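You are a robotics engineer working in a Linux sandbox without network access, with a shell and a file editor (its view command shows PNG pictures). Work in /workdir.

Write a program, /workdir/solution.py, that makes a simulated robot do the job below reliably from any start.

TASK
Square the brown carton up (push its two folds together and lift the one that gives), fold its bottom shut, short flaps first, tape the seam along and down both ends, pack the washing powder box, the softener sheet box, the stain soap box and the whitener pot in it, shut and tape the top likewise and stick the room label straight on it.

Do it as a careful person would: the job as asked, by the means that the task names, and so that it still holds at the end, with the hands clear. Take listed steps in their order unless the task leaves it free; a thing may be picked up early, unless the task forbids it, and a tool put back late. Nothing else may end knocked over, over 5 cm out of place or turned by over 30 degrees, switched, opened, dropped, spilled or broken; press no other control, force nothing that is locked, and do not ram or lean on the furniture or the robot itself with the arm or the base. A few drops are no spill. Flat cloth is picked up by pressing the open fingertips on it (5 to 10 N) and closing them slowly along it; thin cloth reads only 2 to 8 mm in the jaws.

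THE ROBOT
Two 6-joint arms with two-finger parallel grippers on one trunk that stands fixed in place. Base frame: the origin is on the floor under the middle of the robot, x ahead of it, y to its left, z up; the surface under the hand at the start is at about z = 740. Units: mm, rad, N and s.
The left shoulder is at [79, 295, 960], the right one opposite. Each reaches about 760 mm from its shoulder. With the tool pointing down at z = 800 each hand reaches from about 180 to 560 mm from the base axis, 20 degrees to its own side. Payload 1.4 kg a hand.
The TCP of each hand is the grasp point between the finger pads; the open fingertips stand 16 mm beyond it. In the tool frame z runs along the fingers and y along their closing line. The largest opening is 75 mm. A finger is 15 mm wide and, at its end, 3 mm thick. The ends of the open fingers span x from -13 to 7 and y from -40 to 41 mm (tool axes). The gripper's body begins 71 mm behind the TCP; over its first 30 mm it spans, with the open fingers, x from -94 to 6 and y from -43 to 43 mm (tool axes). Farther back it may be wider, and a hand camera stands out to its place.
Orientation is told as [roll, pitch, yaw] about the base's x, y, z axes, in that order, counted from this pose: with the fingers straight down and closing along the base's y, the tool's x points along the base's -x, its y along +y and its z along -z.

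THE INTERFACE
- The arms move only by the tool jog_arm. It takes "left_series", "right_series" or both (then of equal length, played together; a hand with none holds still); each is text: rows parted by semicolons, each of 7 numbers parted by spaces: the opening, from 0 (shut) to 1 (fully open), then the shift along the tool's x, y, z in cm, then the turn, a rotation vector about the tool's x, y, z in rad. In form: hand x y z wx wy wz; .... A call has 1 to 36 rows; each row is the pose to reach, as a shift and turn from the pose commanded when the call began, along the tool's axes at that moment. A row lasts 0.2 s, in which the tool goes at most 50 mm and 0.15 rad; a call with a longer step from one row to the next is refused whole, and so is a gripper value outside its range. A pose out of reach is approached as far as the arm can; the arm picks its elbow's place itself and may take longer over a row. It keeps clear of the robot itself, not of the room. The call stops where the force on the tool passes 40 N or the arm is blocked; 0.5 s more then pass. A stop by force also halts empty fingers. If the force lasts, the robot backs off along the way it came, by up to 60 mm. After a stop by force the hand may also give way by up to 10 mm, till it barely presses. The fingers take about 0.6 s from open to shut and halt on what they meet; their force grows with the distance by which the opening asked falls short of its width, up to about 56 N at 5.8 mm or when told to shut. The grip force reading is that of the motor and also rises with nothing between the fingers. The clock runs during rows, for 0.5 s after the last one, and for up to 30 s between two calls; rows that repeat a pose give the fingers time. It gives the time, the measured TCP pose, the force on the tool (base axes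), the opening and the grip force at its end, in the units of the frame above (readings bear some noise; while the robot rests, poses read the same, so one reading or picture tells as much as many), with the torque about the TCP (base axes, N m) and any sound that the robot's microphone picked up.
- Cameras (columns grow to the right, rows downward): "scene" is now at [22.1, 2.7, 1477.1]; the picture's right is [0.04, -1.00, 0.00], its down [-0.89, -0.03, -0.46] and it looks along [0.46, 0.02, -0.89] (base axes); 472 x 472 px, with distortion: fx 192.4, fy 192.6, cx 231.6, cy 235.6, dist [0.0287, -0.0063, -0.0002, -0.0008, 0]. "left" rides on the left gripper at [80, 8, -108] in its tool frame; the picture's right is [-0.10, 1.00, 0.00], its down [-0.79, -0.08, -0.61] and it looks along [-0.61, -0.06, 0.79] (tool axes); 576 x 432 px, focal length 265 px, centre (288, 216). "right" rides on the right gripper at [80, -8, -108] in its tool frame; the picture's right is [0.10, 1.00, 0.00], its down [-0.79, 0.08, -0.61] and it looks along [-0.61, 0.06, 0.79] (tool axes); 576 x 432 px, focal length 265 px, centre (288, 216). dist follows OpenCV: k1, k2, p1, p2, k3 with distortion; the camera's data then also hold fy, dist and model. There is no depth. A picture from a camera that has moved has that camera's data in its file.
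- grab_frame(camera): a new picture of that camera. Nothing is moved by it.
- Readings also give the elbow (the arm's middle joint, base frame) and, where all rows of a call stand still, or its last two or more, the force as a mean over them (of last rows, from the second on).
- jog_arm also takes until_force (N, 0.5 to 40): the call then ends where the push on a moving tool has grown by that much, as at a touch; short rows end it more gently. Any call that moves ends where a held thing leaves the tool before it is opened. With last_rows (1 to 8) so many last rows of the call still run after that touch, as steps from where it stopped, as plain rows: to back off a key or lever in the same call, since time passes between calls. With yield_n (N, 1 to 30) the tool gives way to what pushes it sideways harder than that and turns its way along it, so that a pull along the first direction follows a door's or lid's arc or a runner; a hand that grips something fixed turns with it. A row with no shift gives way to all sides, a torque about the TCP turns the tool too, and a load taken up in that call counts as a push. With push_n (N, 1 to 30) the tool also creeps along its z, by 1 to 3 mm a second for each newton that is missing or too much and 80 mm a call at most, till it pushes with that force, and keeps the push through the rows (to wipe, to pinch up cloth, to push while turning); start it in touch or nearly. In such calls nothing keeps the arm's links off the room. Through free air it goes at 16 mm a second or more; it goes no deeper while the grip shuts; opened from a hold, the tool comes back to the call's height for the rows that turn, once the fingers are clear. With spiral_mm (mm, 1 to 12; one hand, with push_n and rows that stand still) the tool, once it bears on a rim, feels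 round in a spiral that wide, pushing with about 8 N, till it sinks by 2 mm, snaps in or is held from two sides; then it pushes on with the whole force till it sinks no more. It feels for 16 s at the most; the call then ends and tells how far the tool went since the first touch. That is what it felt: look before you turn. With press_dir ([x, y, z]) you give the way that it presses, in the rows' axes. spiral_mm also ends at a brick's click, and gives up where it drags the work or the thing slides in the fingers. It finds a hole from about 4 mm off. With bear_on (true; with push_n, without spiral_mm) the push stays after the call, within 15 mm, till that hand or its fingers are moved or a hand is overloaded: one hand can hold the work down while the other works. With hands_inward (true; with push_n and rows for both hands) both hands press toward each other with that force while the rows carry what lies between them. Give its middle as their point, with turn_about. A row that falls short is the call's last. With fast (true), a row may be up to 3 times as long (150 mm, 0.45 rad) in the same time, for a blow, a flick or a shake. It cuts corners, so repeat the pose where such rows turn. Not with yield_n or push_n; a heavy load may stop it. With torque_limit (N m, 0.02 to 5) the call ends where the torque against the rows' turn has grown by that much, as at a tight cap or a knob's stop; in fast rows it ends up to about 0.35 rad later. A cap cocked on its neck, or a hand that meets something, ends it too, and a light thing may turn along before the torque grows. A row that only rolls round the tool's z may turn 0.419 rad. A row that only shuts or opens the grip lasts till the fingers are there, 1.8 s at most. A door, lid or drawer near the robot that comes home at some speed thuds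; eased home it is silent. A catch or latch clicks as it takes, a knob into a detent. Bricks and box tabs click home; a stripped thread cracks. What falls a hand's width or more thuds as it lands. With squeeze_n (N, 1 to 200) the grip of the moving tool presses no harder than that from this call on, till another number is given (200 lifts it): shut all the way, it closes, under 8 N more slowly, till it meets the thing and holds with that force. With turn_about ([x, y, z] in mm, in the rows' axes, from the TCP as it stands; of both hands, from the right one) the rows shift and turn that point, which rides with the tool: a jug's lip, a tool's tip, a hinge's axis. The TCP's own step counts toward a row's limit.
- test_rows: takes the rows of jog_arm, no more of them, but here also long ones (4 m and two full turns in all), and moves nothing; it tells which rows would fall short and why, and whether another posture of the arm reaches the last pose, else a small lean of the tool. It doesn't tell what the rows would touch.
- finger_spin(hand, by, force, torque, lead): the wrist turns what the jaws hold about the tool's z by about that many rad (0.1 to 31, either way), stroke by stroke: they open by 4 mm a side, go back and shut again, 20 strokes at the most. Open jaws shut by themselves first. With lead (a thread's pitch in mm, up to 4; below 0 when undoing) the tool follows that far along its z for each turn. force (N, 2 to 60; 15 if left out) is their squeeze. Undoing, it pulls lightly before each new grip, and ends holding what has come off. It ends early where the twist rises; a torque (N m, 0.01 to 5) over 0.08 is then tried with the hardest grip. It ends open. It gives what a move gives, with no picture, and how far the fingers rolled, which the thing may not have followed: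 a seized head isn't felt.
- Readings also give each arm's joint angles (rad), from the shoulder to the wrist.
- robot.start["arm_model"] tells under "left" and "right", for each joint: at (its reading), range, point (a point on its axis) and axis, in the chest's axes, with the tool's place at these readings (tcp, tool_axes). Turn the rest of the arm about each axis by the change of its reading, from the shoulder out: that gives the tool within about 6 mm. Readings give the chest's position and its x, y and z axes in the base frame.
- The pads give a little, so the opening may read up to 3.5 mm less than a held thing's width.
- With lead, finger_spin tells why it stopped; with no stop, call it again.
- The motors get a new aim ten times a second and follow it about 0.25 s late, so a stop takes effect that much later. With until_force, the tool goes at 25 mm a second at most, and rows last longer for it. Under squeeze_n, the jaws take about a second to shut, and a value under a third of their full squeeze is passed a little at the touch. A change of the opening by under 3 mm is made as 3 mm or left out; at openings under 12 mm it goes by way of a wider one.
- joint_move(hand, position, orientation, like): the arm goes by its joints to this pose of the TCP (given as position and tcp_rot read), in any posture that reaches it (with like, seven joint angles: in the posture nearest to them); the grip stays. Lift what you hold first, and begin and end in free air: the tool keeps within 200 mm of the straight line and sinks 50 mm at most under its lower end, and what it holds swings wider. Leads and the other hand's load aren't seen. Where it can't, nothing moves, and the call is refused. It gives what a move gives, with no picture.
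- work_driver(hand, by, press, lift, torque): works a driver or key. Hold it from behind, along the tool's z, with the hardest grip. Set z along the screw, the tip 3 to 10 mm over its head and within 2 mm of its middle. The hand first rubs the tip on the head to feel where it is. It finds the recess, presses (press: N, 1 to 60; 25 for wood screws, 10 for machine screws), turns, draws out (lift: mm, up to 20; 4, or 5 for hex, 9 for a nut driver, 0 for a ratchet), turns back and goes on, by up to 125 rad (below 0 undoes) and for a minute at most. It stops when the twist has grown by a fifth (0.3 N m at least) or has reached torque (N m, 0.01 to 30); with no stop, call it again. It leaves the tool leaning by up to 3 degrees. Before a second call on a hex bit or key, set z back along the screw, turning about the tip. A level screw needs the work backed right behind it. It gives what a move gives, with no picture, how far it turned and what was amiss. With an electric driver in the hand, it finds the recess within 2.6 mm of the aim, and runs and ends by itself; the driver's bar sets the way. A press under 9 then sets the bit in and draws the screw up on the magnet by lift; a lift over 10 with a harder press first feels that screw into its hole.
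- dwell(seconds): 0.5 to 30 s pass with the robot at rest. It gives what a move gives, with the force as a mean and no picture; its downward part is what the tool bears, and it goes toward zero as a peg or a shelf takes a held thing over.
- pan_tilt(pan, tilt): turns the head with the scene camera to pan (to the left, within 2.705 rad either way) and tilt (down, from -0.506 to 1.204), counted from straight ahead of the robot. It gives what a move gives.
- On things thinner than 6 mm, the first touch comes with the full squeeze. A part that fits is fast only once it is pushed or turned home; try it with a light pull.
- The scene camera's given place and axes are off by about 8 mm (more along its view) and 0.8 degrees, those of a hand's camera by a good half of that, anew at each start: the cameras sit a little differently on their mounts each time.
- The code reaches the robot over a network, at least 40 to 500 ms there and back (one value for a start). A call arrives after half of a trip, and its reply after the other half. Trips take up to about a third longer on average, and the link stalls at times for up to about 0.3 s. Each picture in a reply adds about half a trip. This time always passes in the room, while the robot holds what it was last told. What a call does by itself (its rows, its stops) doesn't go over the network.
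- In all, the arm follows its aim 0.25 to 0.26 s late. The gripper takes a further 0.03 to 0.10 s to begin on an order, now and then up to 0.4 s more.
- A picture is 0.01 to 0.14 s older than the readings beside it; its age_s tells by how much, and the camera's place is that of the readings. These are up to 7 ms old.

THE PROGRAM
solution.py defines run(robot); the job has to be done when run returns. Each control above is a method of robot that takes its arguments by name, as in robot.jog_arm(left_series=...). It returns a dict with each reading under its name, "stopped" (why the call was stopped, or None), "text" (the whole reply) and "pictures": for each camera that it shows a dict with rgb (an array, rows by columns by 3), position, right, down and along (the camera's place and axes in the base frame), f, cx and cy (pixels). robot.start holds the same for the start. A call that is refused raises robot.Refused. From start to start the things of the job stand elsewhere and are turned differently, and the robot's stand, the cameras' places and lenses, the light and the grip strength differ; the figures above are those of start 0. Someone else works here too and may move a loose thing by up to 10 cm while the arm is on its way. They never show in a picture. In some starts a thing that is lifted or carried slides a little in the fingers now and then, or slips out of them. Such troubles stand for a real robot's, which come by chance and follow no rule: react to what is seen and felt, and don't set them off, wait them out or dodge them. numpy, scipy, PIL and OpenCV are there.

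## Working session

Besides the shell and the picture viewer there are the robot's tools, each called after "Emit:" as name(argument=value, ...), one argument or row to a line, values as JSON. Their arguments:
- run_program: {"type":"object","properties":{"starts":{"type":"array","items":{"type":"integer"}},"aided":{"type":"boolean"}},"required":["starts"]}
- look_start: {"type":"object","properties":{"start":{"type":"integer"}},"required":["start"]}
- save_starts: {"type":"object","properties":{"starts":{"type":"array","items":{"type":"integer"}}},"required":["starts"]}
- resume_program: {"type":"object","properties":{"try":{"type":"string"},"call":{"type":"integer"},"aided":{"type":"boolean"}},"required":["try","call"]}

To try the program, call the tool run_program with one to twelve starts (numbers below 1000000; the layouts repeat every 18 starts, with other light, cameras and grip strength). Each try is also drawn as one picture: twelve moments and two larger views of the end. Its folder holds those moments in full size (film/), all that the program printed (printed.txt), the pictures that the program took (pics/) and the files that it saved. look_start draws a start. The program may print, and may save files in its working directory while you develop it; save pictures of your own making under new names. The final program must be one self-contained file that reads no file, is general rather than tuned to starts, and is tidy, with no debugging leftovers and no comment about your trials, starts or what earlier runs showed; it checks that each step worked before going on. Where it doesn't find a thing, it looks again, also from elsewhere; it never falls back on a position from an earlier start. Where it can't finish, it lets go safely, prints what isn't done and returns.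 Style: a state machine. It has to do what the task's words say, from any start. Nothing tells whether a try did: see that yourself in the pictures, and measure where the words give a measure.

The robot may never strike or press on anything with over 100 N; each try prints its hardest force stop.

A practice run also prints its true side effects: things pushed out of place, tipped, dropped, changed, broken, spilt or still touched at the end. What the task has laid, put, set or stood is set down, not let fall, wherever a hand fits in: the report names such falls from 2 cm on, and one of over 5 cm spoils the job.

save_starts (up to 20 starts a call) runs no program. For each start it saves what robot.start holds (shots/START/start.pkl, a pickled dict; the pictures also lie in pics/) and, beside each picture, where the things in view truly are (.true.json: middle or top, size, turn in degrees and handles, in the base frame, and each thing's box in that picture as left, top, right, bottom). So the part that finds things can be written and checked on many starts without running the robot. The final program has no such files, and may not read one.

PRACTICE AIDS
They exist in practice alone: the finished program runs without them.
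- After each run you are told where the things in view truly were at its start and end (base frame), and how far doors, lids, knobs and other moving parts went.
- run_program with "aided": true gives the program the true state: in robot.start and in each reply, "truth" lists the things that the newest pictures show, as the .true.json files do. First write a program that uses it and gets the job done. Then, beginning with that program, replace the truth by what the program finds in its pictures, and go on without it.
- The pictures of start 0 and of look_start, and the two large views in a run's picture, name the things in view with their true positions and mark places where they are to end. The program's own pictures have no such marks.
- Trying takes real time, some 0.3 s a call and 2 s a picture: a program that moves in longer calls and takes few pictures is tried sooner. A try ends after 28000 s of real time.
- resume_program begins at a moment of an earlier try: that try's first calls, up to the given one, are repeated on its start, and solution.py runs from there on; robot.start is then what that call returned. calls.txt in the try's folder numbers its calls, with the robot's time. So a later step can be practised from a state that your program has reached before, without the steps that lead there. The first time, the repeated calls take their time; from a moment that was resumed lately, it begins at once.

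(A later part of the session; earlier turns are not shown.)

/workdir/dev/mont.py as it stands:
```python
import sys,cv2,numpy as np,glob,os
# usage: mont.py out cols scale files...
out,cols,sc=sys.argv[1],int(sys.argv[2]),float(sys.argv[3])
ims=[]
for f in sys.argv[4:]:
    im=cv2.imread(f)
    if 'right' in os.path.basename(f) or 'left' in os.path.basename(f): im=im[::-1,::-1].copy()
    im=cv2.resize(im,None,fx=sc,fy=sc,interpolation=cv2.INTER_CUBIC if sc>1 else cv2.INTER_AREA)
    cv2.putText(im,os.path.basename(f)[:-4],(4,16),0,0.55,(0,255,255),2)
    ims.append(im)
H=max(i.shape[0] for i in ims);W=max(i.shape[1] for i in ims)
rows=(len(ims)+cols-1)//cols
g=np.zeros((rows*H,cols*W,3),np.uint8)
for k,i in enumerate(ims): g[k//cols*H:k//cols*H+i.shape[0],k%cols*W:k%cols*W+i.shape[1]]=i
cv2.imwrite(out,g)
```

View /workdir/runs/084_start4/film.png

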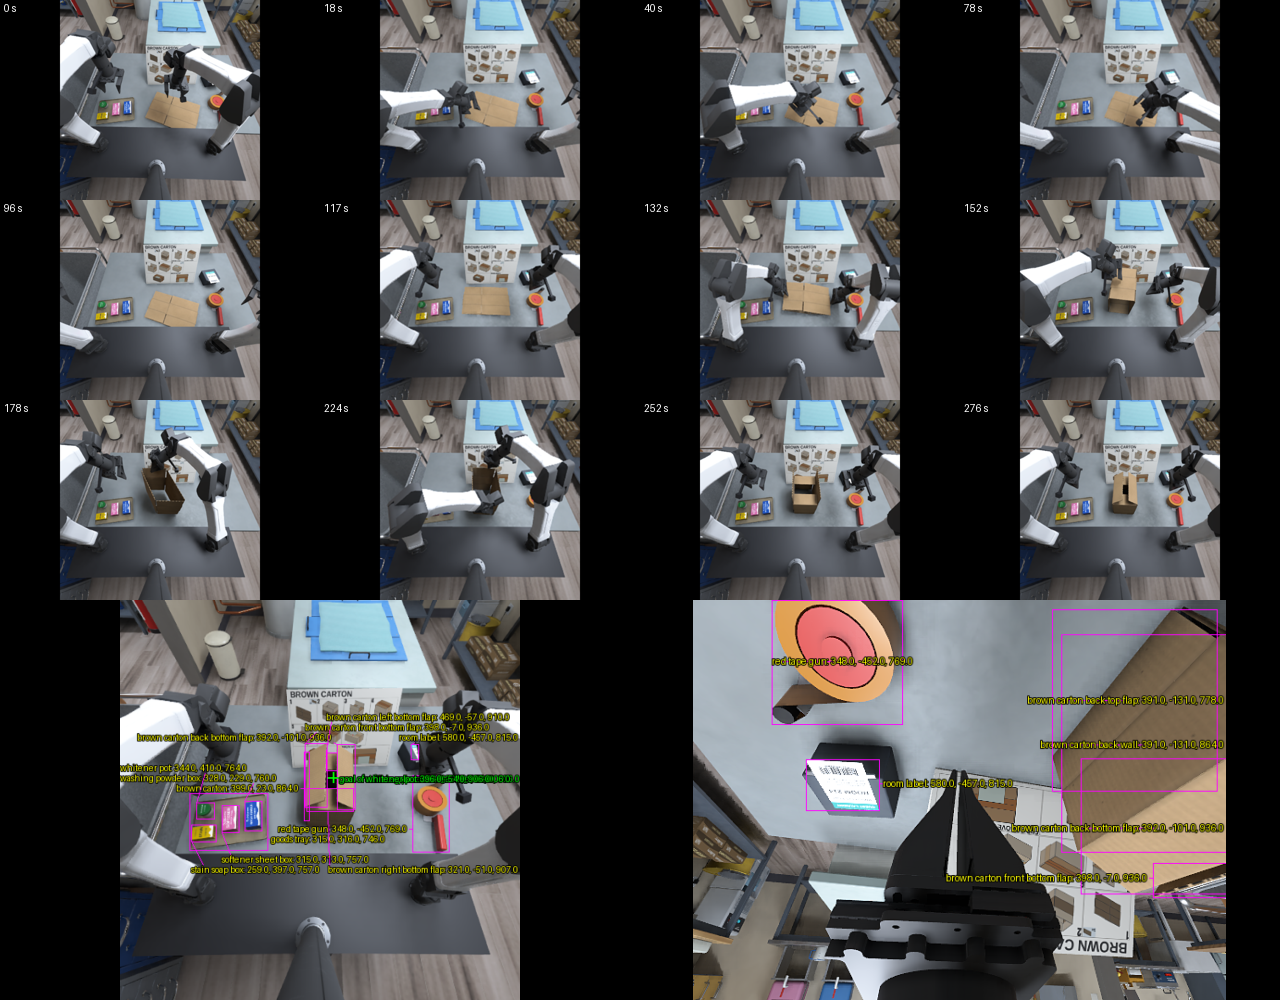

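```bash
cd /workdir && cat runs/072_start0/printed.txt | cut -c1-200 | head -50; cat runs/069_start0/printed.txt | cut -c1-200| head -40; cat runs/073_start0/printed.txt | cut -c1-200| head -40
```

```text
243  l p [456.5 -20.5 925.5] err [ 35.7 -29.   81.4] rerr [-10.3 -10.5  -1.4] F [-0.4  1.6 20.9] w 1.7 0.5
243  r p [ 186.3  -22.3 1082.1] err [2.5 3.3 7.8] rerr [ 0.5 -1.8  0.6] F [3.1 2.1 2.3] w 21.8 55.7
[ 8.6 -0.9  2.3]
245 (-105, 0, 12, 38) [-104.5   -1.6   10.9] 40 [0.7 0.1 8. ]    245  C[403.0, 37.0, 864.0] y177.0 t90 bBf=90.3 fBf=90.3 rBf=90.2 rw=87.4
246 (-114, 0, 12, 35) [-134.   -34.5  -49.9] 41 [-0.7 -0.4 -2.6]    246  C[404.0, 37.0, 864.0] y177.0 t90 bBf=90.3 fBf=90.3 rBf=90.2 rw=87.4
247 (-120, 0, 10, 35) [-127.1  -26.3  -61.2] 42 [-3.9 -3.6 -7.5]    247  C[404.0, 37.0, 864.0] y177.0 t90 bBf=90.3 fBf=90.3 rBf=90.2 rw=87.4
  # 248 ['heard: rip']
248 (-126, 0, -10, 35) [-106.    23.9  -26.2] 38 [-6.8 -3.3 -6.5]    248  C[420.0, 30.0, 864.0] y178.0 t90 bBf=90.3 fBf=90.3 rBf=90.2 rw=87.4
249 (-126, 0, -15, 35) [-90.3  19.7   4.5] 35 [-6.7  1.7 -6.1]    249  C[433.0, 29.0, 874.0] y178.0 t90 bBf=90.3 fBf=90.3 rBf=90.2 rw=87.4
250 (-126, 0, -30, 35) [-84.5  10.9  -3.1] 33 [-7.2  6.   1.1]    250  C[437.0, 29.0, 877.0] y178.0 t90 bBf=90.3 fBf=90.3 rBf=90.2 rw=87.4
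  # 251 ['heard: rip']
251 (-126, 0, -45, 35) [-77.5  -7.5 -37.2] 32 [-7.4  0.   0.2]    251  C[449.0, 30.0, 864.0] y177.0 t90 bBf=90.3 fBf=90.3 rBf=90.2 rw=87.4
  # 252 ['heard: rip']
252 (-126, 0, -60, 35) [-79.3  -3.5 -56.5] 33 [-9.3 -1.5  1.4]    252  C[449.0, 30.0, 864.0] y177.0 t90 bBf=90.3 fBf=90.3 rBf=90.2 rw=87.4
253 (-126, 0, -35, 35) [-77.9  -4.8 -50.1] 33 [ -6.9   2.5 -10. ]    253  C[449.0, 30.0, 864.0] y177.0 t90 bBf=90.3 fBf=90.3 rBf=90.2 rw=87.4
  # 254 ['heard: rip']
254 (-126, 0, -10, 35) [-78.6   2.5 -12.5] 33 [-6.   3.3 -9.7]    254  C[449.0, 30.0, 864.0] y177.0 t90 bBf=90.3 fBf=90.3 rBf=90.2 rw=87.4
255 (-140, 0, -10, 40) [-108.8    3.8  -32.1] 40 [ 0.2  0.9 -9.6]    255  C[449.0, 30.0, 864.0] y177.0 t90 bBf=90.3 fBf=90.3 rBf=90.2 rw=87.4
256 (-140, 0, 40, 55) [-124.4   12.1   35.6] 54 [-2.7 -1.5 -9. ]    256  C[449.0, 30.0, 864.0] y177.0 t90 bBf=90.3 fBf=90.3 rBf=90.2 rw=87.4
257 (-80, 0, 40, 70) [-73.6  -4.5  32.8] 70 [ -4.4  -2.  -10.6]    257  C[449.0, 30.0, 864.0] y177.0 t90 bBf=90.3 fBf=90.3 rBf=90.2 rw=87.4
261 (-40, 0, 40, 85) [-38.4  -0.8  36.8] 84 [ -6.4  -1.2 -11. ]    261  C[426.0, 42.0, 864.0] y178.0 t90 bBf=90.3 fBf=90.3 lw=87.4 rBf=90.2
  # 262 ['heard: snap']
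262 (-10, 0, 40, 100) [-10.7   1.8  37.4] 98 [ -9.8  -1.2 -12. ]    262  C[426.0, 42.0, 864.0] y178.0 t90 bBf=90.3 fBf=90.3 lw=87.4 rBf=90.2
263 (0, 0, 25, 100) [-12.9  -2.7  30.2] 100 [-7.8 -0.1 -8.3]    263  C[426.0, 42.0, 864.0] y178.0 t90 bBf=90.3 fBf=90.3 lw=87.4 rBf=90.2
  # 264 ['heard: rip']
264 (0, 0, 12, 100) [-6.7 -4.9 11.7] 101 [4.1 0.1 6.3]    264  C[426.0, 42.0, 864.0] y178.0 t90 bBf=90.3 fBf=90.3 lw=87.4 rBf=90.2
265 (-25, 0, 12, 100) [-6.7  3.  10.8] 99 [10.3 -0.7  8. ]    265  C[426.0, 42.0, 864.0] y178.0 t90 bBf=90.3 fBf=90.3 lw=87.4 rBf=90.2
  # 266 ['heard: rip']
266 (-50, 0, 12, 100) [-40.8  -5.   11.2] 98 [ 8.6 -0.7  8.3]    266  C[426.0, 42.0, 864.0] y178.0 t90 bBf=90.3 fBf=90.3 lw=87.4 rBf=90.2
267 (-50, 0, 12, 112) [-40.7   7.7  11.6] 107 [-7.9 -0.7 -1.1]    267  C[426.0, 42.0, 864.0] y178.0 t90 bBf=90.3 fBf=90.3 lw=87.4 rBf=90.2
268 (-25, 0, 12, 112) [-39.3   0.7  10.1] 110 [-10.3   1.4  -4. ]    268  C[426.0, 42.0, 864.0] y178.0 t90 bBf=90.3 fBf=90.3 lw=87.4 rBf=90.1
  # 269 ['heard: rip']
269 (-50, 0, 12, 112) [-57.8   1.5  10.5] 112 [11.4 -1.4  7.3]    269  C[426.0, 42.0, 864.0] y178.0 t90 bBf=90.3 fBf=90.3 lw=87.4 rBf=90.1
  # 270 ['heard: rip']
270 (-75, 0, 12, 112) [-79.9  -1.4  11.5] 113 [10.1 -1.6  8.1]    270  C[425.0, 43.0, 864.0] y178.0 t90 bBf=90.3 fBf=90.3 lw=87.4 rBf=90.1
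271 (-75, 0, 12, 124) [-78.4  -0.9  12.1] 122 [-9.1  1.9 -2.6]    271  C[426.0, 42.0, 864.0] y178.0 t90 bBf=90.3 fBf=90.3 lw=87.4 rBf=90.1
  # 272 ['heard: rip']
272 (-50, 0, 12, 124) [-56.5   0.4  11.9] 124 [-13.4   2.4  -4.7]    272  C[426.0, 42.0, 864.0] y178.0 t90 bBf=90.3 fBf=90.3 lw=87.4 rBf=90.1
  # 273 ['heard: rip']
273 (-75, 0, 12, 124) [-85.3  -5.7  10.8] 127 [12.5 -1.6  6.7]    273  C[425.0, 43.0, 865.0] y178.0 t90 bBf=90.3 fBf=90.3 lw=87.4 rBf=90.1
  # 274 ['heard: snap']
274 (-100, 0, 12, 124) [-93.4  -5.2   4.7] 125 [11.5 -3.   6.6]    274  C[428.0, 43.0, 864.0] y178.0 t90 bBf=90.3 fBf=90.3 lw=87.4 rBf=90.1
275 (-100, 0, 12, 135) [-89.8   0.3   9.6] 129 [-11.9   1.6   2. ]    275  C[428.0, 45.0, 864.0] y178.0 t90 bBf=90.3 fBf=90.3 lw=87.4 rBf=90.1
276 (-100, 0, 50, 125) [-95.6  -1.   37.7] 124 [ 2.5 -1.3 -5.2]    276  C[428.0, 44.0, 864.0] y178.0 t90 bBf=90.3 fBf=90.3 lw=87.4 rBf=90.1
    227  C[403.0, 39.0, 864.0] y177.0 t90 bBf=90.3 fBf=90.3 lBf=90 lw=87.4 rBf=90
    228  C[403.0, 39.0, 864.0] y177.0 t90 bBf=90.3 fBf=90.3 lBf=90 lw=87.4 rBf=90
  # 232 ['heard: rip']
232 (15, 0, 12, 68) [13.2  8.4 10.8] 69 [5.3 0.9 4.5]    232  C[403.0, 39.0, 864.0] y177.0 t90 bBf=90.3 fBf=90.3 rBf=90 rw=87.4
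  # 233 ['heard: rip']
233 (0, 0, 12, 62) [-5.8  1.2 10.8] 64 [4.2 1.  4.8]    233  C[403.0, 39.0, 864.0] y177.0 t90 bBf=90.3 fBf=90.3 rBf=90 rw=87.4
  # 234 ['heard: rip']
234 (-25, 0, 12, 55) [-28.3   2.9   9.9] 57 [2.8 0.4 6.4]    234  C[403.0, 39.0, 864.0] y177.0 t90 bBf=90.3 fBf=90.3 rBf=90 rw=87.4
  # 235 ['heard: rip']
235 (-50, 0, 12, 50) [-55.5   1.6   9.2] 52 [3.4 1.2 5.6]    235  C[403.0, 39.0, 864.0] y177.0 t90 bBf=90.3 fBf=90.3 rBf=90 rw=87.4
  # 236 ['heard: rip']
236 (-75, 0, 12, 45) [-77.    1.7   9.5] 48 [2.3 1.5 5.4]    236  C[403.0, 39.0, 864.0] y177.0 t90 bBf=90.3 fBf=90.3 rBf=90 rw=87.4
  # 239 ['heard: rip']
239 (-100, 0, 12, 45) [-94.9  -0.   10.3] 46 [4.5 1.1 2.8]    239  C[403.0, 39.0, 864.0] y177.0 t90 bBf=90.3 fBf=90.3 rBf=90 rw=87.4
240 (-112, 0, 12, 45) [-110.7   -0.9   10. ] 46 [3.4 1.4 2.7]    240  C[403.0, 39.0, 864.0] y177.0 t90 bBf=90.3 fBf=90.3 rBf=90 rw=87.4
241 (-122, 0, 8, 45) [-112.1   -7.8   10.5] 45 [2.3 3.  2. ]    241  C[403.0, 39.0, 864.0] y177.0 t90 bBf=90.3 fBf=90.3 rBf=90 rw=87.4
242 (-126, 0, -3, 45) [-110.1   -6.1   10.5] 43 [0.6 0.3 1.2]    242  C[403.0, 39.0, 864.0] y177.0 t90 bBf=90.3 fBf=90.3 rBf=90 rw=87.4
245 (-126, 0, -18, 45) [-100.5    8.5   12. ] 41 [-0.8 -0.5  2. ]    245  C[403.0, 39.0, 864.0] y177.0 t90 bBf=90.3 fBf=90.3 rBf=90 rw=87.4
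246 (-126, 0, -33, 45) [-88.5  20.8  11.6] 38 [-0.4  1.8  5.2]    246  C[403.0, 39.0, 864.0] y177.0 t90 bBf=90.3 fBf=90.3 rBf=90 rw=87.4
249 (-126, 0, -48, 45) [-85.3  21.9  12.7] 36 [-1.4  1.1  5.9]    249  C[403.0, 39.0, 864.0] y177.0 t90 bBf=90.3 fBf=90.3 rBf=90 rw=87.4
250 (-126, 0, -60, 45) [-84.7  17.6  13.5] 35 [-1.6  1.3  6.3]    250  C[403.0, 39.0, 864.0] y177.0 t90 bBf=90.3 fBf=90.3 rBf=90 rw=87.4
  # 278 ['heard: snap']
280  r p [ 318.2 -525.2  771. ] err [1.8 3.8 9.7] rerr [ 1.  -1.  -0.3] F [-1.7  3.1  3.7] w 21.8 55.9
286  l p [415.8  61.8 863.9] err [ 17.1  25.1 -10.4] rerr [3.1 0.7 6.2] F [-1.  10.2  4.2] w 74.9 0.1
286  r p [ 406.7 -122.5  868.2] err [ 12.  -19.3  -3.8] rerr [-1.4  0.2 -4.9] F [ -0.5 -10.5   2. ] w 1.0 0.3
    286  C[424.0, 46.0, 864.0] y176.0 t89 bBf=90.3 fBf=90.3 rBf=90.1 rw=87.4
    287  C[386.0, 61.0, 863.0] y-178.0 t62 bBf=90.3 fBf=90.3 rBf=90.1 rw=87.4
    288  C[363.0, 62.0, 891.0] y-172.0 t68 bBf=90.3 fBf=90.3 ftf=2.3 rBf=90.1 rw=87.4
    289  C[346.0, 63.0, 904.0] y-162.0 t89 bBf=90.3 fBf=90.3 rBf=90 rw=87.4
289  l p [386.5  78.3 915.1] err [-16.   17.4 -20.9] rerr [ 7.5  0.6 -2.2] F [-12.5   7.5  -1.6] w 74.9 0.1
289  r p [411.9 -97.5 925.5] err [  8.9 -16.4 -10. ] rerr [-4.6 -2.7 -1. ] F [-6.8 -4.6 -1. ] w 0.7 0.1
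290  l p [391.9  76.1 862.7] err [-11.2  15.3  -4.5] rerr [ 5.8  1.7 -1.5] F [-1.9  6.5  4.7] w 74.9 0.1
290  r p [417.7 -99.9 864.1] err [ 14.2 -18.9  -2.4] rerr [-4.6 -2.  -1.1] F [ 1.5 -7.2  2.3] w 0.7 0.0
    290  C[347.0, 59.0, 854.0] y-69.0 t93 bBf=90.3 fBf=90.3 rBf=90 rw=87.4
    291  C[351.0, 62.0, 854.0] y-72.0 t93 bBf=90.3 fBf=90.3 rBf=90 rw=87.4
294  l p [384.   83.2 856.1] err [  9.2  21.7 -11.5] rerr [3.1 1.3 5.3] F [-4.3 11.3  1.8] w 74.9 0.1
294  r p [ 391.3 -100.8  864.4] err [ 16.6 -18.9  -2. ] rerr [-1.4 -0.6 -5.5] F [ -1.3 -10.2   3.4] w 1.0 0.1
    294  C[356.0, 67.0, 853.0] y95.0 t89 bBf=90.3 fBf=90.3 ltf=7.8 lw=87.4 rBf=90
    295  C[354.0, 66.0, 854.0] y121.0 t80 bBf=90.3 fBf=90.3 ltf=7.8 lw=87.4 rBf=90
    296  C[328.0, 58.0, 864.0] y148.0 t76 bBf=90.3 fBf=90.2 ltf=7.8 lw=87.4 rBf=90
    297  C[333.0, 59.0, 885.0] y-159.0 t90 bBf=90.3 fBf=90.2 ltf=7.8 lw=87.4 rBf=90
297  l p [386.5  79.8 878.8] err [-16.3  18.9 -21.2] rerr [ 7.4  1.1 -1.9] F [-11.3   6.2  -0.7] w 74.9 0.1
297  r p [411.9 -96.8 892. ] err [  8.7 -15.7  -7.4] rerr [-3.9 -2.7 -0.9] F [-5.6 -4.5 -0.1] w 0.7 0.0
298  l p [390.1  76.5 807.3] err [-13.7  15.8  -1.6] rerr [ 4.3  3.2 -0.9] F [-2.9  8.1  5. ] w 74.9 0.3
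298  r p [419.1 -98.  807.2] err [ 15.2 -17.   -0.9] rerr [-3.9 -2.6 -1.3] F [ 3.1 -7.4  3.3] w 1.0 0.1
    298  C[339.0, 54.0, 854.0] y-68.0 t93 bBf=90.3 fBf=90.2 ltf=7.8 lw=87.4 rBf=90
    299  C[343.0, 57.0, 854.0] y-70.0 t93 bBf=90.3 fBf=90.2 ltf=7.8 lw=87.4 rBf=90
```

```bash
cd /workdir && ls runs/067_start0/pics runs/068_start0/pics runs/069_start0/pics runs/072_start0/pics| grep -v json | tr '\n' ' '; python dev/mont.py tmp/m.jpg 3 0.8 $(ls runs/067_start0/pics/*right.png | head -2) $(ls runs/069_start0/pics/*left.png | head -4)
```

```text
runs/067_start0/pics: 242_scene.png 245_right.png 260_right.png 261_scene.png  runs/068_start0/pics: 262_scene.png 263_right.png 282_scene.png 283_left.png 284_right.png  runs/069_start0/pics: 286_right.png 290_left.png 291_right.png 297_left.png 298_right.png 304_left.png 305_right.png 308_left.png 309_right.png 312_left.png 313_right.png 314_scene.png  runs/072_start0/pics: 307_right.png 322_scene.png 323_left.png 342_scene.png 
```

View /workdir/tmp/m.jpg

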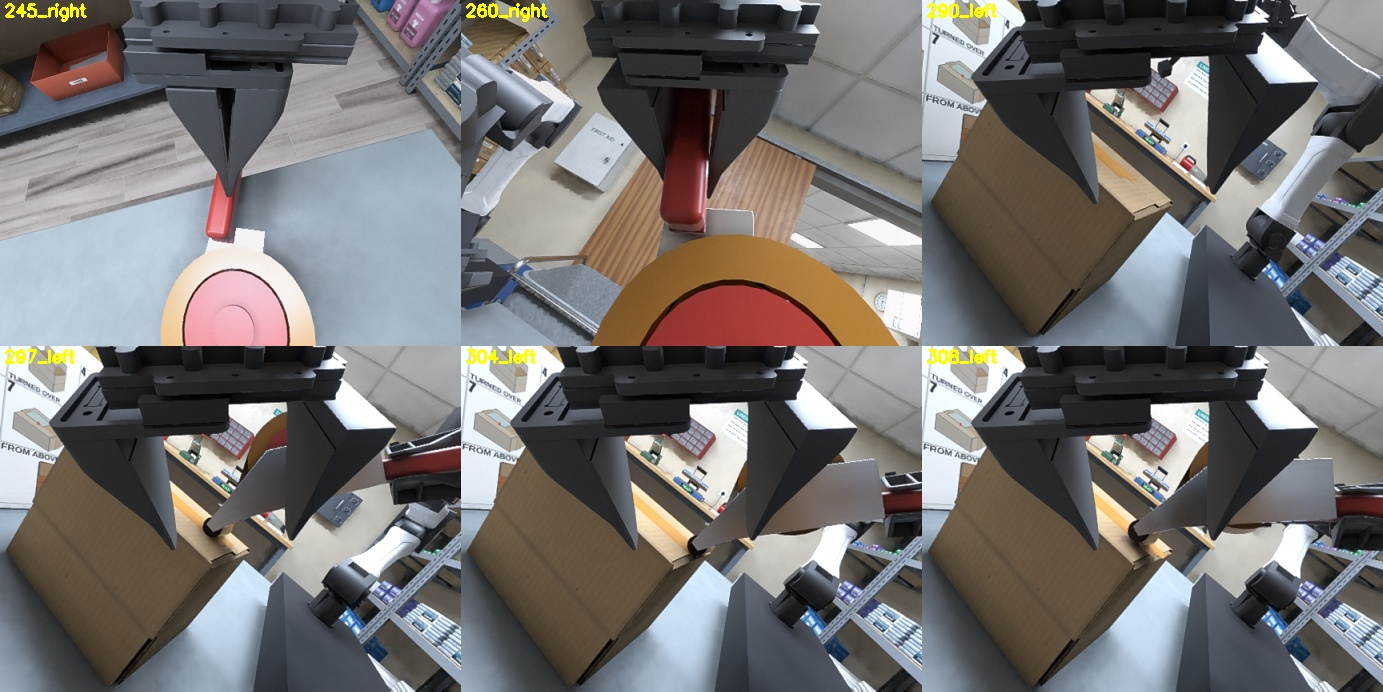

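```bash
cd /workdir && cat dev/mont.py; python - <<'E'
import cv2,numpy as np
fs=['runs/067_start0/pics/242_scene.png','runs/067_start0/pics/261_scene.png','runs/068_start0/pics/262_scene.png','runs/068_start0/pics/282_scene.png','runs/069_start0/pics/314_scene.png','runs/072_start0/pics/342_scene.png']
o=[]
for i,f in enumerate(fs):
    im=cv2.imread(f); c=im[130:330,(270 if i==0 else 150):(470 if i==0 else 350)]
    o.append(cv2.resize(c,(440,440),interpolation=cv2.INTER_CUBIC))
cv2.imwrite('tmp/m.jpg',np.vstack([np.hstack(o[:3]),np.hstack(o[3:])]))
E
```

```text
import sys,cv2,numpy as np,glob,os
# usage: mont.py out cols scale files...
out,cols,sc=sys.argv[1],int(sys.argv[2]),float(sys.argv[3])
ims=[]
for f in sys.argv[4:]:
    im=cv2.imread(f)
    if 'right' in os.path.basename(f) or 'left' in os.path.basename(f): im=im[::-1,::-1].copy()
    im=cv2.resize(im,None,fx=sc,fy=sc,interpolation=cv2.INTER_CUBIC if sc>1 else cv2.INTER_AREA)
    cv2.putText(im,os.path.basename(f)[:-4],(4,16),0,0.55,(0,255,255),2)
    ims.append(im)
H=max(i.shape[0] for i in ims);W=max(i.shape[1] for i in ims)
rows=(len(ims)+cols-1)//cols
g=np.zeros((rows*H,cols*W,3),np.uint8)
for k,i in enumerate(ims): g[k//cols*H:k//cols*H+i.shape[0],k%cols*W:k%cols*W+i.shape[1]]=i
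cv2.imwrite(out,g)
```

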